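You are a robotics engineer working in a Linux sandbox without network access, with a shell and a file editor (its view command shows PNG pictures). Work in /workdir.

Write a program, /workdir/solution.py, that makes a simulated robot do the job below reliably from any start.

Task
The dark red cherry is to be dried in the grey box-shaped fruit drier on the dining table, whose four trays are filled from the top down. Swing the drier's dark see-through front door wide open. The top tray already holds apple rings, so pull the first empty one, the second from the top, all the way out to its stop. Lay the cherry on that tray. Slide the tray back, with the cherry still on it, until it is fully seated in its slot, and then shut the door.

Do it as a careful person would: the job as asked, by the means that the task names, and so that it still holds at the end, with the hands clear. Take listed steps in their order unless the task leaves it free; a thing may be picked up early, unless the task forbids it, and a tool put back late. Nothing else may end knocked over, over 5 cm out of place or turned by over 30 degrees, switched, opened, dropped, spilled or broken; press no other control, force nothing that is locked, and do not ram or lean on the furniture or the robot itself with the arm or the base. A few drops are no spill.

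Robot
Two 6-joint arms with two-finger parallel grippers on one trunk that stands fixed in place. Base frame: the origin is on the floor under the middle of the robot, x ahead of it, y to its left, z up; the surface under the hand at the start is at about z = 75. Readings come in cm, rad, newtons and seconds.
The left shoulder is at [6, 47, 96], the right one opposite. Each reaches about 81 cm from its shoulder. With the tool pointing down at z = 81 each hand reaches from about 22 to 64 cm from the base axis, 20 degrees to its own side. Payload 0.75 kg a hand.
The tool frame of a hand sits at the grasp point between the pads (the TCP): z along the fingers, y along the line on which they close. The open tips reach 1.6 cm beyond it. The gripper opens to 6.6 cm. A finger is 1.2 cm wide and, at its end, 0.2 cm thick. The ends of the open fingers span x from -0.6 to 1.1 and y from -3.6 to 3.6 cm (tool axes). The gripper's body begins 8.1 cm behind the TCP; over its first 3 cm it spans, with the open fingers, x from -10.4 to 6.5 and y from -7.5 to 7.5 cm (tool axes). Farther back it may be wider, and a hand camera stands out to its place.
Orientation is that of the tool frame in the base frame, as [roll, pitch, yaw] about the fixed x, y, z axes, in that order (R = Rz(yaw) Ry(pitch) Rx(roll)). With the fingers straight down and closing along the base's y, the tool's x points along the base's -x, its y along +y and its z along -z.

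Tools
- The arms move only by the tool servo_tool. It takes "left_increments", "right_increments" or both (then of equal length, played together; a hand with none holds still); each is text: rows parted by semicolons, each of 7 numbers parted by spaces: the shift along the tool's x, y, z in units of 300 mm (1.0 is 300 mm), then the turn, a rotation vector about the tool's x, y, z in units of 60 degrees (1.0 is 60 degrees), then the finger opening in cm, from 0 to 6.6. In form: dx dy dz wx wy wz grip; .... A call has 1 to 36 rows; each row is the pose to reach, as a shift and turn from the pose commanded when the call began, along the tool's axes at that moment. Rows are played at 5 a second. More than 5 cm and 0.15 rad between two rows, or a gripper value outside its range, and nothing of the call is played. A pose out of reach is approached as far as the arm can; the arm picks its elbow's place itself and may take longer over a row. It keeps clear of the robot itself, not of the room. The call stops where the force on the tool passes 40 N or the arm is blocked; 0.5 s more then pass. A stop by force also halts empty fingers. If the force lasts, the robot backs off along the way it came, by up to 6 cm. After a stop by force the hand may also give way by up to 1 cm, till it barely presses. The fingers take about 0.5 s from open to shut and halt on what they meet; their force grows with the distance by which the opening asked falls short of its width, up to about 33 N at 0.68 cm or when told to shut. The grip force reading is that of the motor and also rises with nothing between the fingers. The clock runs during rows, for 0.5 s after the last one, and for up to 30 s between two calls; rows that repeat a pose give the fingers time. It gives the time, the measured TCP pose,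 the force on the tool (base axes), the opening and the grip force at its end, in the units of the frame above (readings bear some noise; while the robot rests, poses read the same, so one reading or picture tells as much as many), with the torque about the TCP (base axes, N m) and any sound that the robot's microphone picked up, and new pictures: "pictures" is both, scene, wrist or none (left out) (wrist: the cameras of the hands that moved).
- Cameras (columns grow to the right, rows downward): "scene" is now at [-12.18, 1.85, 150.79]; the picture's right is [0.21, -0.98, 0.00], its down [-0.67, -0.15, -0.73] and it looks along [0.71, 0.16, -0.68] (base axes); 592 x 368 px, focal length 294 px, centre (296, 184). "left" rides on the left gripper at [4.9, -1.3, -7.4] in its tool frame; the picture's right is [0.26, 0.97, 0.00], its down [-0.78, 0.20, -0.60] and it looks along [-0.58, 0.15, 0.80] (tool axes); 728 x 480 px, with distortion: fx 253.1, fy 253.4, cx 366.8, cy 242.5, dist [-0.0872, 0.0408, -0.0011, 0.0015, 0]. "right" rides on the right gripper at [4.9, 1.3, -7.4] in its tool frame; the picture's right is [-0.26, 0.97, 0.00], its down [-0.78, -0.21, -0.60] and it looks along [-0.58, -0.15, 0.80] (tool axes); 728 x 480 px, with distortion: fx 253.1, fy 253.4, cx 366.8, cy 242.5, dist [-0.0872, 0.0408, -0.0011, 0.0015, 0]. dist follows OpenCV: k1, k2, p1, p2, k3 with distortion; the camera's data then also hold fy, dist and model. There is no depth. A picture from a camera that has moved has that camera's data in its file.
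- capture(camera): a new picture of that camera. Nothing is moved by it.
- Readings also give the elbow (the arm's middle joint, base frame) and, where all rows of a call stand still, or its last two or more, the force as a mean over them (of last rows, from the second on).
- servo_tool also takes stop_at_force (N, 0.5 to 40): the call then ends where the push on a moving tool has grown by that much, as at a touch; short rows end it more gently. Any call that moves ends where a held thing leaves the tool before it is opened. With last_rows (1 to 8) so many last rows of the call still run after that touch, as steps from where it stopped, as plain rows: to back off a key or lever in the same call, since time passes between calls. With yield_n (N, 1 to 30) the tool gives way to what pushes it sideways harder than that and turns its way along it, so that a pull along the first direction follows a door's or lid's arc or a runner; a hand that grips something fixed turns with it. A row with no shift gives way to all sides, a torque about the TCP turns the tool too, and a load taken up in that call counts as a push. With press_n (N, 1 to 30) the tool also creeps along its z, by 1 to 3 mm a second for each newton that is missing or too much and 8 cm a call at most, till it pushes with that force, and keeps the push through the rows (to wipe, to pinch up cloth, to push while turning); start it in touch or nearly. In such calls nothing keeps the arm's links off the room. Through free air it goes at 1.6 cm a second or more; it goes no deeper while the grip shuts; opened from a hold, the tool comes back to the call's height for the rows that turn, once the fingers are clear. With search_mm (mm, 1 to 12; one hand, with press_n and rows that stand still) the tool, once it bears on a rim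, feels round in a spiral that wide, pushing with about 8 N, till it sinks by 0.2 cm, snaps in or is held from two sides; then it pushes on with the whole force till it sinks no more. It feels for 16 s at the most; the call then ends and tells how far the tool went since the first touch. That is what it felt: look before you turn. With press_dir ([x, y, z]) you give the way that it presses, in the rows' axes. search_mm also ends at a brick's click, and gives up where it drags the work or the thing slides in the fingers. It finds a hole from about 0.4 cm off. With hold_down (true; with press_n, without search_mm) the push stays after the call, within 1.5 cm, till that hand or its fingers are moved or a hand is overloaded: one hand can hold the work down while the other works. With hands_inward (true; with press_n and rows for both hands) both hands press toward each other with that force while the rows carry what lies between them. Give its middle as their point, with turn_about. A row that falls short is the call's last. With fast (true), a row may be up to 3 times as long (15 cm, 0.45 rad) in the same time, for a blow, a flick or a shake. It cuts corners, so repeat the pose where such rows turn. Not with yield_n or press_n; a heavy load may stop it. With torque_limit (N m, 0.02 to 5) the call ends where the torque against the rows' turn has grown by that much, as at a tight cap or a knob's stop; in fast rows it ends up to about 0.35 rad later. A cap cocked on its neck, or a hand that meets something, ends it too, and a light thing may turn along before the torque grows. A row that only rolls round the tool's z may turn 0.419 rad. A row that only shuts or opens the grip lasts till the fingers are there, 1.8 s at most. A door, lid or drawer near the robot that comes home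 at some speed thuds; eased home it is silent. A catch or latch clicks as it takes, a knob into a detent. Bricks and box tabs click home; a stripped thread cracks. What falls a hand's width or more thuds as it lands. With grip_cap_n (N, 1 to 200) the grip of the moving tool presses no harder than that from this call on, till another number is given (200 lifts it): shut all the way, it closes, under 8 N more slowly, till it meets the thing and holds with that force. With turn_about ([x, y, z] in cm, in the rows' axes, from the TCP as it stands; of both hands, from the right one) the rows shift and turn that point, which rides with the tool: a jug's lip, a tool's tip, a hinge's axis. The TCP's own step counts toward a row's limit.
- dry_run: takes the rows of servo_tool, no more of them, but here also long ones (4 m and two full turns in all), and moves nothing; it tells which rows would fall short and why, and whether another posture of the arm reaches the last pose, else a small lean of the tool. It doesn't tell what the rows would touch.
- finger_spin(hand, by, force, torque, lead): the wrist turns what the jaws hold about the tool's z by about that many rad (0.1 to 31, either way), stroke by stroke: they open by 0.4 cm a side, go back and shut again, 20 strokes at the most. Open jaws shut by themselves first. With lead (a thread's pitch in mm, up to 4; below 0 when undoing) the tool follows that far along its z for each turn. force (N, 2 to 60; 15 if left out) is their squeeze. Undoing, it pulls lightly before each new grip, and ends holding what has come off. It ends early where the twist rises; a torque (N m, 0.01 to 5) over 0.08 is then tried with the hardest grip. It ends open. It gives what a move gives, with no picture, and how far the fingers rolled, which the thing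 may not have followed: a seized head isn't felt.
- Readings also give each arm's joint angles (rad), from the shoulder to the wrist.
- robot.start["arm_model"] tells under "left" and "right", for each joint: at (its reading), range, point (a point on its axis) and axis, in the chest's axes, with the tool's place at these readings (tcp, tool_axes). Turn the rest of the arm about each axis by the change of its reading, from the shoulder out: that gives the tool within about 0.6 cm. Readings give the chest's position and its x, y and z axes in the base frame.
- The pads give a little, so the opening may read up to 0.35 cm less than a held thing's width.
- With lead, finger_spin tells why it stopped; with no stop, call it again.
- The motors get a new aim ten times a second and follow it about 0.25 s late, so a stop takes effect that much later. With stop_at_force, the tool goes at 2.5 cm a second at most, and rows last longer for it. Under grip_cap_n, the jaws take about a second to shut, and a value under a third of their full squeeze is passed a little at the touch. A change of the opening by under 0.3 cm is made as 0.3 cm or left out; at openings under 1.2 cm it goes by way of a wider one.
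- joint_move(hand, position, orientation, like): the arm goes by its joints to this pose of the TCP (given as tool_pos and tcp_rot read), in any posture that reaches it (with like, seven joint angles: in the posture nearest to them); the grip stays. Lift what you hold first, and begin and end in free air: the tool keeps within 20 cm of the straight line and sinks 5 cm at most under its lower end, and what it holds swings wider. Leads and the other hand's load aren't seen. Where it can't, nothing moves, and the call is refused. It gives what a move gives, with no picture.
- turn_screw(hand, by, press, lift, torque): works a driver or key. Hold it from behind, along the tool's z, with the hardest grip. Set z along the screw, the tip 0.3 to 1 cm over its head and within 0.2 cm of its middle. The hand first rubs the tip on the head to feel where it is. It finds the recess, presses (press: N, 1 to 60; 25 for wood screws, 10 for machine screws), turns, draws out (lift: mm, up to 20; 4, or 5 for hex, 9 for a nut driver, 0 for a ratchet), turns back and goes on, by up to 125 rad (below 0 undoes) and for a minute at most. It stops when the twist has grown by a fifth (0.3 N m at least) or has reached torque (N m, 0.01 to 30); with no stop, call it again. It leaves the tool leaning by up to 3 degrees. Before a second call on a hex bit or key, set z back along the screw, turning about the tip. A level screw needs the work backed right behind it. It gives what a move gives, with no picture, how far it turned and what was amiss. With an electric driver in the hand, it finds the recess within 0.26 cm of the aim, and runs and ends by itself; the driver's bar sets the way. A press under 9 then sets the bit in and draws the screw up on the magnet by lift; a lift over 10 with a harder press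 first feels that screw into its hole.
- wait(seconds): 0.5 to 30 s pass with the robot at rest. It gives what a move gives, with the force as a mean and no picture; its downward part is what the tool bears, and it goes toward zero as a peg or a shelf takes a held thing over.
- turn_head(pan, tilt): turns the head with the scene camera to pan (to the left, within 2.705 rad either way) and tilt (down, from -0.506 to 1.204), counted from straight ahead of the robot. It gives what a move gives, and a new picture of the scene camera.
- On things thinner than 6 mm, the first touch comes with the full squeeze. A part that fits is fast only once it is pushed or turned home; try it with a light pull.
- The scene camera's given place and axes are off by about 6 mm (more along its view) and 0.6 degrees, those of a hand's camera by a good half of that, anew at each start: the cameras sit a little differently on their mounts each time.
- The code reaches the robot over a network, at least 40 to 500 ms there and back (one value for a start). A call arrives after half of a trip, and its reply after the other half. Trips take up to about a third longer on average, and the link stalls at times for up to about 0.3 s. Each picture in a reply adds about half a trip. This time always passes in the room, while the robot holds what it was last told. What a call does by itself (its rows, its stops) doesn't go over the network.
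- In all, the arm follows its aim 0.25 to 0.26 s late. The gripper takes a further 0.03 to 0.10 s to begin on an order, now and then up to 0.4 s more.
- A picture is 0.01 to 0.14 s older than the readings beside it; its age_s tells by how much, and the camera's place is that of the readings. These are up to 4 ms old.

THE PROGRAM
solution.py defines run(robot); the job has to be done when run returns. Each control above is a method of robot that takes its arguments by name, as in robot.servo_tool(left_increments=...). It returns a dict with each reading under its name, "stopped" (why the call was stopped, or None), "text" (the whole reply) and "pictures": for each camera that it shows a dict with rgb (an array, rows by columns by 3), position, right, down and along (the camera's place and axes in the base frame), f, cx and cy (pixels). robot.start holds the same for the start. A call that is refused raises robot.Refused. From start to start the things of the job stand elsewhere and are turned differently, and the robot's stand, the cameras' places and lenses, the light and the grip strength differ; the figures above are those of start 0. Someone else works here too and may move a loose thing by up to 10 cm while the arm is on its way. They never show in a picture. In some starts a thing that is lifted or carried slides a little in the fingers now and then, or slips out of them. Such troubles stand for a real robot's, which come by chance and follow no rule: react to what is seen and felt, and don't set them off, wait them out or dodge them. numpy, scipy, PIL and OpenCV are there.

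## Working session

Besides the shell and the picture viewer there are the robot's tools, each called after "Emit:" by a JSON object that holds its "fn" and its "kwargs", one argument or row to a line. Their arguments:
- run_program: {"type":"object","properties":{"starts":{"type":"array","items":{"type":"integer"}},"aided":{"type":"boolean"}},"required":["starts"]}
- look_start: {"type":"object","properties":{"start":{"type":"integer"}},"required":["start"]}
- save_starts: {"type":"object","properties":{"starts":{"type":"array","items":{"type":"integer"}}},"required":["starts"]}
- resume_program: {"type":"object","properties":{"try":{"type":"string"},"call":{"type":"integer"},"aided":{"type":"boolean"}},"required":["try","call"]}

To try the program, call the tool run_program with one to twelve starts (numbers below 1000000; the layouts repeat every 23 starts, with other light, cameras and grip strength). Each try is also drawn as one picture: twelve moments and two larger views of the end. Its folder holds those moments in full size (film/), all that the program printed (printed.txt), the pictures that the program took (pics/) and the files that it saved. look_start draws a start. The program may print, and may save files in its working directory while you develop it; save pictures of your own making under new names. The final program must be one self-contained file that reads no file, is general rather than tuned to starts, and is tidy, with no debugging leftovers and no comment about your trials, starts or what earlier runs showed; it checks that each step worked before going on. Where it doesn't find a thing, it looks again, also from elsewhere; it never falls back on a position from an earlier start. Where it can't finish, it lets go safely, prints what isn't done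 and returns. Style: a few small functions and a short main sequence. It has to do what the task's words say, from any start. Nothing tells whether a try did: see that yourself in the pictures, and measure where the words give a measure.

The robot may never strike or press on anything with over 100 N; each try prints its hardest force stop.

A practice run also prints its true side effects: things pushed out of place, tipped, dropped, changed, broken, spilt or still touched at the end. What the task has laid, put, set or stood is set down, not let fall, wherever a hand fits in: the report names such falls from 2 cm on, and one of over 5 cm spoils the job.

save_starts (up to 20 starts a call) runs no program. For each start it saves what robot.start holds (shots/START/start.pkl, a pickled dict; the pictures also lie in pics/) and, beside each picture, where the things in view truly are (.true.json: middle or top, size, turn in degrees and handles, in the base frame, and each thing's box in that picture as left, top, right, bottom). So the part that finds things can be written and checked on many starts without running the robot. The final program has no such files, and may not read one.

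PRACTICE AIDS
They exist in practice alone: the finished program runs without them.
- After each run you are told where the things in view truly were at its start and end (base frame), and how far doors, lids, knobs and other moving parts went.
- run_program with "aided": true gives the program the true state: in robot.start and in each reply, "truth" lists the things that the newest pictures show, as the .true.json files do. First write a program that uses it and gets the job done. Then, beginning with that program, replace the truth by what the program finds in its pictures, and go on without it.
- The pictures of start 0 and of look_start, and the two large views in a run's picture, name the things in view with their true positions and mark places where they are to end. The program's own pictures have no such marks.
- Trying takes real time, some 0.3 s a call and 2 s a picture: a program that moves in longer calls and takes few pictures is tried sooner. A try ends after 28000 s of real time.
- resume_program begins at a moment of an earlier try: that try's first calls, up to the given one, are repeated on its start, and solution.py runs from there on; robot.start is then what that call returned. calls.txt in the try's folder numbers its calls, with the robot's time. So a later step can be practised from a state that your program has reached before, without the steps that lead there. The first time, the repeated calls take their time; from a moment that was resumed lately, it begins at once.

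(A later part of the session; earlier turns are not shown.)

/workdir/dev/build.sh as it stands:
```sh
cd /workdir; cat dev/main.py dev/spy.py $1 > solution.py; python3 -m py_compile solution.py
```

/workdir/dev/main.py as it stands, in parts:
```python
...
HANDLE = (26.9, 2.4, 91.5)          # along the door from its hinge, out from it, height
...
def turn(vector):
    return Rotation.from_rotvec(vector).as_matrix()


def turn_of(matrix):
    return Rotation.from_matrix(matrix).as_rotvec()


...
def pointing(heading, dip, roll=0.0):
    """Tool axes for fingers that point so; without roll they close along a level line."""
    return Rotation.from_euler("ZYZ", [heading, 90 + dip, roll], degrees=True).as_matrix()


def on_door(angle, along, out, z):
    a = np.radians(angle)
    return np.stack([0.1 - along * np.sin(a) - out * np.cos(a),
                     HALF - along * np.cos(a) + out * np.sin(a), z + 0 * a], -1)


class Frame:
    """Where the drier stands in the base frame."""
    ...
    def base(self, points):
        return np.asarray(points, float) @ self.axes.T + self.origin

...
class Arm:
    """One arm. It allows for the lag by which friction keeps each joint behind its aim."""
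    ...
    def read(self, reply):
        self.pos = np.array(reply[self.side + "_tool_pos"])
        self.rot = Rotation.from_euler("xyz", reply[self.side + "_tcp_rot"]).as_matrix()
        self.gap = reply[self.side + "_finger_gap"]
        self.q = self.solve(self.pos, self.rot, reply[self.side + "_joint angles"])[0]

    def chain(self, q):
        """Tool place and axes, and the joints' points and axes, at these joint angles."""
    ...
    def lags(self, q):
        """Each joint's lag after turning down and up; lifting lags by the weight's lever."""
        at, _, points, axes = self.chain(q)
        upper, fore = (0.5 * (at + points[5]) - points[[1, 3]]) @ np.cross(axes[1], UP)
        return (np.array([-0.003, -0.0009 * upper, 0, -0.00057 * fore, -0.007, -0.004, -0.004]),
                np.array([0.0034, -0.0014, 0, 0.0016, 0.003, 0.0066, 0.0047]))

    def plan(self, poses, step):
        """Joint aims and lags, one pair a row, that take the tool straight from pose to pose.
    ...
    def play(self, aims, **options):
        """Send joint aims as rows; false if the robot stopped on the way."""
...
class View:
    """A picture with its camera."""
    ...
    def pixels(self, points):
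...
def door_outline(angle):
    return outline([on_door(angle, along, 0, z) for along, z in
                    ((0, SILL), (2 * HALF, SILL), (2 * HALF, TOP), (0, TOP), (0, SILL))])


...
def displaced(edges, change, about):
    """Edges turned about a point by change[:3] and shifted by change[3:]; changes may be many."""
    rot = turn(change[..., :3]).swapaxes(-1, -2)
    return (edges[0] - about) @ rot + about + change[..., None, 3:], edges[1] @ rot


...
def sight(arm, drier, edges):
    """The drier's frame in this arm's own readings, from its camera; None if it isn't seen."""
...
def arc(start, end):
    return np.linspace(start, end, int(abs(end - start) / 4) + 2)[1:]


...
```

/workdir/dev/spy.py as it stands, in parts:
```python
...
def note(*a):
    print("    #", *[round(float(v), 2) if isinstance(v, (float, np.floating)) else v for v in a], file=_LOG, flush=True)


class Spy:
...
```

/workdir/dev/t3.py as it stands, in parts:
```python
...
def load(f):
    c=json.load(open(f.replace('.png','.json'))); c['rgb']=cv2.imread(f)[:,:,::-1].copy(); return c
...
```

```bash
cd /workdir; cat > dev/t5.py <<'E'
from t3 import *
import re,glob
def parse(run):
    log=open(f'runs/{run}/log.txt').read()
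    v=[float(x) for x in re.search(r'# drier \[(.*?)\]',log).group(1).split()]
    return Frame(v[3:],np.degrees(v[2]))
class FA:
    def __init__(s,f,side):
        s.p=load(f); s.side=side; v=View(s.p)
        sg=1 if side=='right' else -1
        C=turn(turn_of([(-.26*sg,.97,0),(-.78,-.21*sg,-.6),(-.58,-.15*sg,.8)]))
        s.rot=v.axes.T@C; s.pos=v.pos-s.rot@np.array([4.9,1.3*sg,-7.4])
    def look(s): return View(s.p,s.side)
_fit=M.fit; LAST={}
def fit2(view,edges,g,about,*a,**k):
    r=_fit(view,edges,g,about,*a,**k); LAST['pts']=displaced(edges,r[0],about)[0]; LAST['view']=view; LAST['nom']=edges[0]; return r
M.fit=fit2
def draw(extra=None):
    v=LAST['view']; im=((v.rgb/255.)**.6*255).astype('uint8')[:,:,::-1].copy()
    for P,c in((LAST['nom'],(255,128,0)),(LAST['pts'],(0,255,0)))+(((extra,(0,0,255)),) if extra is not None else ()):
        for u in v.pixels(P): cv2.circle(im,tuple(int(x) for x in np.rint(u)),1,c,-1)
    return im[::-1,::-1]
if __name__=='__main__':
    ims=[]
    for run in sys.argv[1:]:
        d=parse(run); f=sorted(glob.glob(f'runs/{run}/pics/*_right.png'))[1]
        s=sight(FA(f,'right'),d,door_outline(0)); ims.append(draw())
    if len(ims)%2: ims.append(ims[0]*0)
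    cv2.imwrite('dev/a.png',np.vstack([np.hstack(ims[k:k+2]) for k in range(0,len(ims),2)]))
E
python3 dev/t5.py 011_start4 011_start3 011_start20 010_start0
```

```text
    sight right [ 2.14 -2.19  3.36] [1.67 1.75 0.2 ] 0.4166666666666667 0.4479166666666667
    sight right [-2.77 -1.42 -0.42] [ 1.46  0.46 -0.26] 0.5833333333333334 0.6041666666666666
    sight right [-1.92 -2.24  1.14] [ 0.59  0.72 -0.04] 0.4895833333333333 0.5208333333333334
    sight right [-4.2  -2.21  2.2 ] [ 1.25 -0.08  0.13] 0.5416666666666666 0.5625
```

View /workdir/dev/a.png

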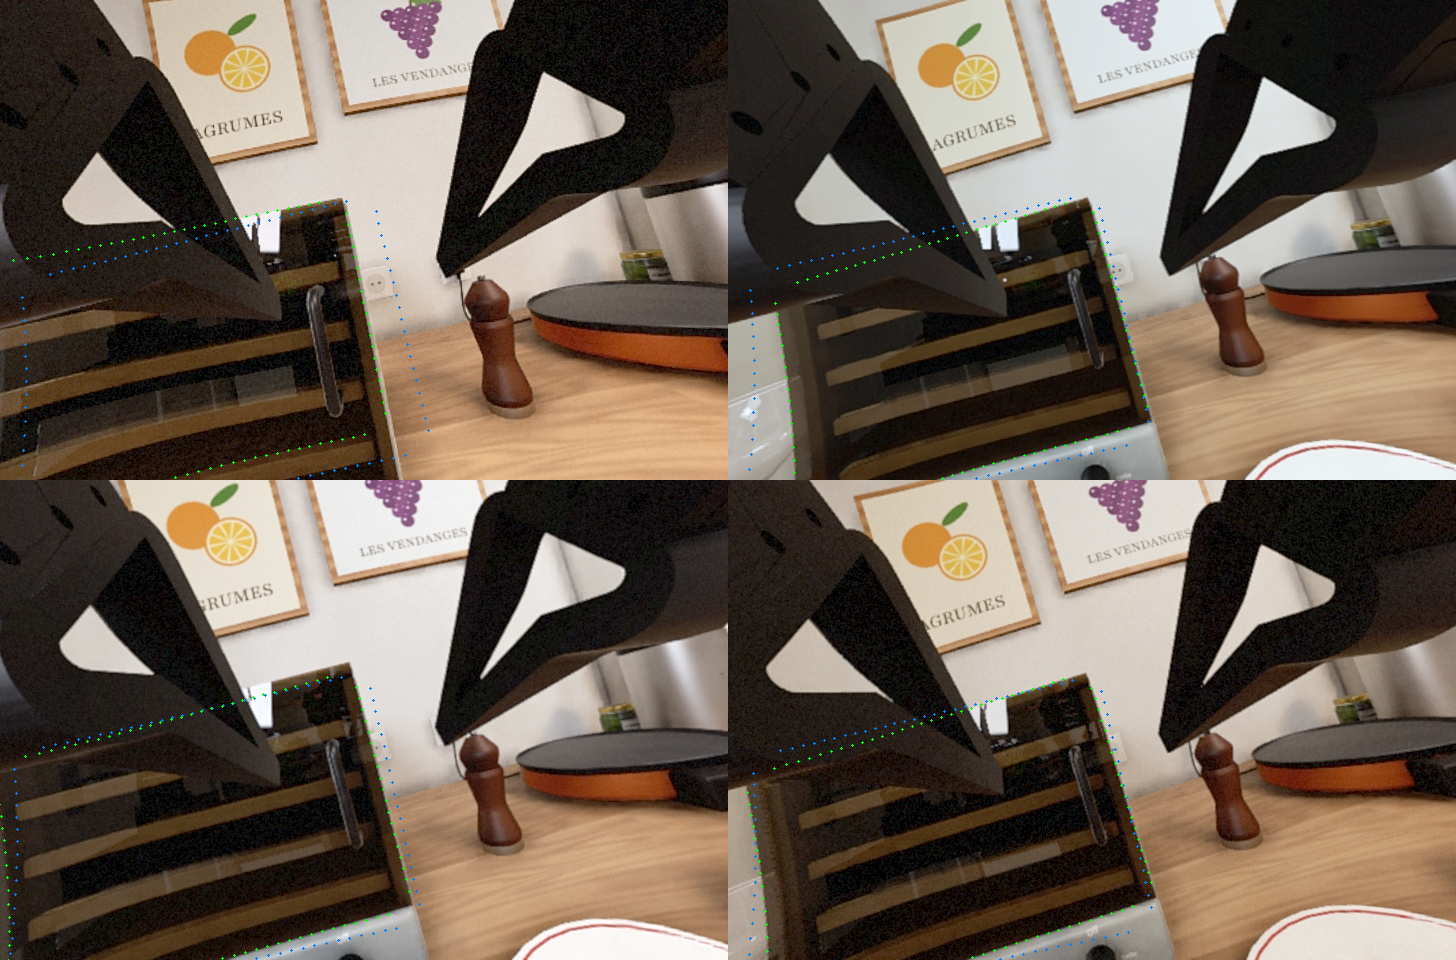

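```bash
cd /workdir; python3 - <<'E'
import pickle
m=pickle.load(open('shots/20/start.pkl','rb'))['arm_model']
open('dev/x2.py','w').write('''

MODEL=%r
def run(robot):
    note(list(robot.start))
    robot.start.setdefault("arm_model",MODEL)
    robot = Spy(robot)
    arm = Arm(robot, "right"); arm.grip=0
    lo,hi=arm.lags(arm.q); arm.aim=arm.q+np.array([lo[0],hi[1],0,lo[3],hi[4],0,0])
    d=Frame([53.44,9.42,0.01],-0.2); rot=d.axes@pointing(10,30)
    rows=arm.plan([(d.base(on_door(a,*HANDLE)),rot) for a in arc(49.5,-2)],1)
    for part in np.array_split(rows,len(rows)//2):
        arm.play(part[:,0]); note(arm.pos-arm.chain(part[-1,0]-part[-1,1])[0], part[-1,1]*100, (arm.aim-arm.q)*100)
'''%m)
E
sh dev/build.sh dev/x2.py
```

```text
(no output)
```

Emit:
{"fn": "resume_program", "kwargs": {
  "try": "011_start20",
  "call": 121,
  "aided": true
}}

```text
start 20: the program crashed; ended at 336 s after 13 calls; force stops 2, the hardest at 40 N; side effects: drier door is still touched; picture: runs/012_start20/film.png
truly, at the start (base frame, cm): fruit drier door middle [53.3, 7.8, 91.2], turned to 0.2 degrees (shut 0.0, open 110.0); cherry middle [24.0, 0.0, 76.0], turned -112.0 degrees; raclette cheese slice middle [42.0, -18.0, 77.7], turned -48.0 degrees; raclette cheese slice middle [42.0, -18.0, 77.1], turned -62.0 degrees; raclette cheese slice middle [42.0, -18.0, 76.5], turned -76.0 degrees; raclette cheese slice middle [42.0, -18.0, 75.9], turned -90.0 degrees; cheese plate middle [42.0, -18.0, 75.9], turned -90.0 degrees; wine glass middle [61.0, 37.0, 83.2], turned -90.0 degrees; fork middle [42.0, 40.5, 75.1], turned -90.0 degrees; fruit drier heat dial middle [51.9, -1.0, 78.2], turned to 0.0 degrees (shut 0.0, open 200.0); bread roll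 middle [39.0, -35.5, 77.3]; fruit drier middle [68.0, 8.0, 88.1], turned -90.0 degrees
truly, at the end (base frame, cm): fruit drier door middle [47.4, 10.1, 91.2], turned to 23.6 degrees (shut 0.0, open 110.0); fruit drier upper tray middle [66.1, 8.5, 91.2], slid to 0.15 (shut 0.0, open 18.0); cherry middle [62.8, 5.4, 92.3], turned -129.0 degrees; raclette cheese slice middle [42.0, -18.0, 77.7], turned -48.0 degrees; raclette cheese slice middle [42.0, -18.0, 77.1], turned -62.0 degrees; raclette cheese slice middle [42.0, -18.0, 76.5], turned -76.0 degrees; raclette cheese slice middle [42.0, -18.0, 75.9], turned -90.0 degrees; cheese plate middle [42.0, -18.0, 75.9], turned -90.0 degrees; fruit drier top tray middle [66.3, 8.5, 95.6], slid to 0.0 (shut 0.0, open 18.0); fruit drier middle [68.1, 8.4, 88.1], turned -92.0 degrees; pepper mill head middle [68.0, -22.0, 88.3], turned to -0.0 degrees (shut 0.0, open 360.0); pepper mill middle [68.0, -22.0, 80.6], turned -90.0 degrees; fork middle [42.0, 40.5, 75.1], turned -90.0 degrees; bread roll middle [39.0, -35.5, 77.3]; bread roll middle [50.0, -35.5, 77.3]; wine glass middle [61.0, 37.0, 83.2], turned -90.0 degrees
truly, parts that move: fruit drier door turns from 0 (shut) to 110 (open) degrees: 0.2 at the start, -0 to 110 on the way, 23.6 at the end; fruit drier heat dial turns from 0 (shut) to 200 (open) degrees: 0 at the start, 0 to 0 on the way, 0 at the end; pepper mill head turns from 0 (shut) to 360 (open) degrees: -0 at the start, -0 to -0 on the way, -0 at the end; fruit drier upper tray slides from 0 (shut) to 180 (open) mm: 1.5 at the start, 1.5 to 1.5 on the way, 1.5 at the end; fruit drier top tray slides from 0 (shut) to 180 (open) mm: 0 at the start, 0 to 0 on the way, 0 at the end
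Traceback (most recent call last):
  File "solution.py", line 755, in run
    arm.play(part[:,0]); note(arm.pos-arm.chain(part[-1,0]-part[-1,1])[0], part[-1,1]*100, (arm.aim-arm.q)*100)
    ~~~~~~~~^^^^^^^^^^^
  File "solution.py", line 165, in play
    reply = self.robot.servo_tool(**{self.side + "_increments": text}, **options)
  File "solution.py", line 714, in call
    r = getattr(s.r, name)(**kw)
Refused: row 1 steps farther than a row can; nothing moved
```

```bash
cd /workdir; sed -e 's/fruit drier //' -e 's/  */ /g' runs/012_start20/log.txt | cut -c1-190
```

```text
 # ['stopped', 'text', 'time', 'left_tool_pos', 'left_tcp_rot', 'left_ft_force', 'left_mean force', 'left_ft_torque', 'left_finger_gap', 'left_grasp_force', 'left_joint angles', 'left_elbow'
[1] t=321.6 R n=3 p=[31.49 8.65 91.47] F=[ 2.6 8.8 -7.6] gap=0.34 gf=33.2 q=[ 1.41 0.79 1.16 -1.15 1.1 1.76]
 T door (50.1, [53.1, 23.0, 85.0])
 T cherry [62.9, 4.8, 92.3]
 # [-0.02 -0.01 -0. ] [-0.3 -5.02 0. 0.16 -0.7 -0.4 0.47] [-0.33 -4.97 0. 0.07 -0.69 -0.41 0.41]
[2] t=322.8 R n=2 p=[32.51 7.35 91.46] F=[ 3.2 25.5 -6.6] gap=0.34 gf=33.0 q=[ 1.39 0.76 1.24 -1.19 1.07 1.79]
 T door (46.6, [53.1, 23.0, 85.0])
 # [-0.14 0.09 -0.05] [-0.3 -4.97 0. 0.16 -0.7 -0.4 0.47] [-0.66 -5.27 0. 0.3 -0.26 -0.67 0.82]
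[3] t=324.0 R n=2 p=[33.8 5.88 91.45] F=[ 4. 23.5 -8.4] gap=0.32 gf=32.5 q=[ 1.36 0.72 1.32 -1.22 1.03 1.82]
 T door (42.4, [53.1, 23.0, 85.0])
 # [-0.08 0.02 -0.06] [-0.3 -4.89 0. 0.16 -0.7 -0.4 0.47] [-0.56 -4.99 0. -0.32 0.39 -0.4 0.43]
[4] t=325.2 R n=2 p=[35.14 4.61 91.43] F=[ 5.3 23.5 -7.2] gap=0.32 gf=32.3 q=[ 1.33 0.69 1.38 -1.24 1. 1.84]
 T door (38.5, [53.1, 23.0, 85.0])
 # [-0.06 0.07 -0.08] [-0.3 -4.83 0. 0.16 -0.7 -0.4 0.47] [-0.59 -5.17 0. -0.07 0.64 -0.54 0.4 ]
[5] t=326.4 R n=2 p=[36.52 3.43 91.42] F=[ 5.7 23.2 -7.6] gap=0.3 gf=33.1 q=[ 1.29 0.66 1.42 -1.27 0.96 1.85]
 T door (34.6, [53.1, 23.0, 85.0])
 # [-0.09 0.11 -0.09] [-0.3 -4.78 0. 0.16 -0.7 -0.4 0.47] [-0.6 -5.07 0. -0.09 0.53 -0.29 0.65]
[6] t=327.6 R n=2 p=[37.34 2.83 91.4 ] F=[ 4.1 24.1 -7.7] gap=0.3 gf=33.0 q=[ 1.27 0.64 1.46 -1.29 0.92 1.85]
 T door (32.4, [53.1, 23.0, 85.0])
 # [-0.77 0.64 -0.11] [-0.3 -4.74 0. 0.16 -0.7 -0.4 0.47] [-1.91 -5.1 0. 0.05 0.46 0.13 1.72]
[7] t=328.8 R n=2 p=[38.19 2.26 91.36] F=[-3. 18.9 -8.3] gap=0.29 gf=32.8 q=[ 1.25 0.63 1.49 -1.31 0.89 1.84]
 T door (30.2, [53.1, 23.0, 85.0])
 # [-1.48 1.08 -0.15] [-0.3 -4.73 0. 0.16 -0.7 -0.4 0.47] [-3.33 -4.97 0. -0.17 0.34 0.23 3.43]
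[8] t=330.1 R n=2 p=[38.59 2.01 91.36] F=[-7.6 13.1 -7.9] gap=0.29 gf=33.0 q=[ 1.24 0.62 1.49 -1.32 0.87 1.82]
 T door (29.1, [53.1, 23.0, 85.0])
 # [-1.9 1.29 -0.15] [-0.3 -4.73 0. 0.16 -0.7 -0.4 -0.4 ] [-4.19 -4.85 0. -0.34 0.14 -0.09 3.78]
[9] t=331.3 R n=2 p=[39.53 1.83 91.34] F=[-10.6 12.9 -9. ] gap=0.29 gf=33.1 q=[ 1.22 0.62 1.5 -1.33 0.83 1.8 ]
 T door (26.6, [53.3, 23.3, 85.0])
 T cherry [62.8, 5.0, 92.3]
 # [-2.62 1.96 -0.17] [-0.3 -4.73 0. 0.16 -0.7 -0.4 -0.4 ] [-5.66 -4.85 0. -0.32 0.18 0.45 5.6 ]
[10] t=332.5 R n=2 p=[40.15 1.79 91.35] F=[-17.7 -6.3 -11.3] gap=0.29 gf=33.0 q=[ 1.2 0.62 1.5 -1.34 0.81 1.78]
 T door (24.9, [53.5, 23.5, 85.0])
 T cherry [62.8, 5.2, 92.3]
 # [-2.84 2.31 -0.16] [-0.3 -4.73 0. -1.75 -0.7 -0.4 -0.4 ] [-6.05 -4.8 0. -2.19 0.3 1.34 6.66]
[11] t=333.7 R n=2 p=[40.57 1.83 91.4 ] F=[-23. -15.6 -5.4] gap=0.29 gf=32.5 q=[ 1.19 0.62 1.5 -1.34 0.79 1.77]
 T door (23.9, [53.6, 23.7, 85.1])
 T cherry [62.9, 5.3, 92.3]
 # [-3.29 2.69 -0.11] [-0.3 -2.63 0. -1.76 -0.7 -0.4 -0.4 ] [-6.87 -2.39 0. -2.43 0.07 1.85 6.83]
[12] t=335.4 R n=2 p=[40.63 1.97 91.33] F=[-2. 1.7 2.1] gap=0.3 gf=33.0 q=[ 1.19 0.62 1.5 -1.35 0.78 1.77] STOP stopped in row 2 (right hand): the force on the tool passed its limit at 40 N 
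 T door (23.6, [53.7, 23.8, 85.0])
 T cherry [62.8, 5.4, 92.3]
 # [-4.11 3.16 -0.18] [-0.3 -0.14 0. -1.76 -0.7 -0.4 -0.4 ] [0. 0. 0. 0. 0. 0. 0.]
```

```bash
cd /workdir; ls runs/012_start20/film; grep -h "right_ft_torque\|right_tcp_rot" runs/012_start20/text.txt | paste - - | cut -c1-120; python3 -c "
from PIL import Image
im=Image.open('runs/012_start20/film.png'); print(im.size); im.crop((0,im.height-400,1280,im.height)).save('dev/a.png')"
```

```text
00_0s.png
01_22s.png
02_44s.png
03_73s.png
04_95s.png
05_118s.png
06_142s.png
07_172s.png
08_205s.png
09_246s.png
10_291s.png
11_336s.png
right_tcp_rot: [-3.138, 1.042, -2.964]	right_ft_torque: [0.28, 0.03, 0.33]
right_tcp_rot: [-3.127, 1.051, -2.953]	right_ft_torque: [-0.13, 0.01, -0.25]
right_tcp_rot: [-3.124, 1.054, -2.948]	right_ft_torque: [-0.09, 0.08, -0.2]
right_tcp_rot: [-3.121, 1.056, -2.945]	right_ft_torque: [-0.1, -0.02, -0.21]
right_tcp_rot: [-3.12, 1.054, -2.941]	right_ft_torque: [-0.11, 0.01, -0.16]
right_tcp_rot: [-3.107, 1.052, -2.908]	right_ft_torque: [-0.05, -0.02, 0.29]
right_tcp_rot: [-3.077, 1.049, -2.859]	right_ft_torque: [0.12, -0.46, 0.98]
right_tcp_rot: [-3.054, 1.047, -2.828]	right_ft_torque: [0.18, -0.27, 1.35]
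right_tcp_rot: [-3.028, 1.044, -2.777]	right_ft_torque: [0.42, -0.62, 2.06]
right_tcp_rot: [-3.019, 1.042, -2.752]	right_ft_torque: [0.41, -0.68, 2.33]
right_tcp_rot: [-3.025, 1.04, -2.745]	right_ft_torque: [-0.07, 0.45, 2.71]
right_tcp_rot: [-3.007, 1.042, -2.719]	right_ft_torque: [0.26, 0.13, 0.63]
(1280, 1000)
```

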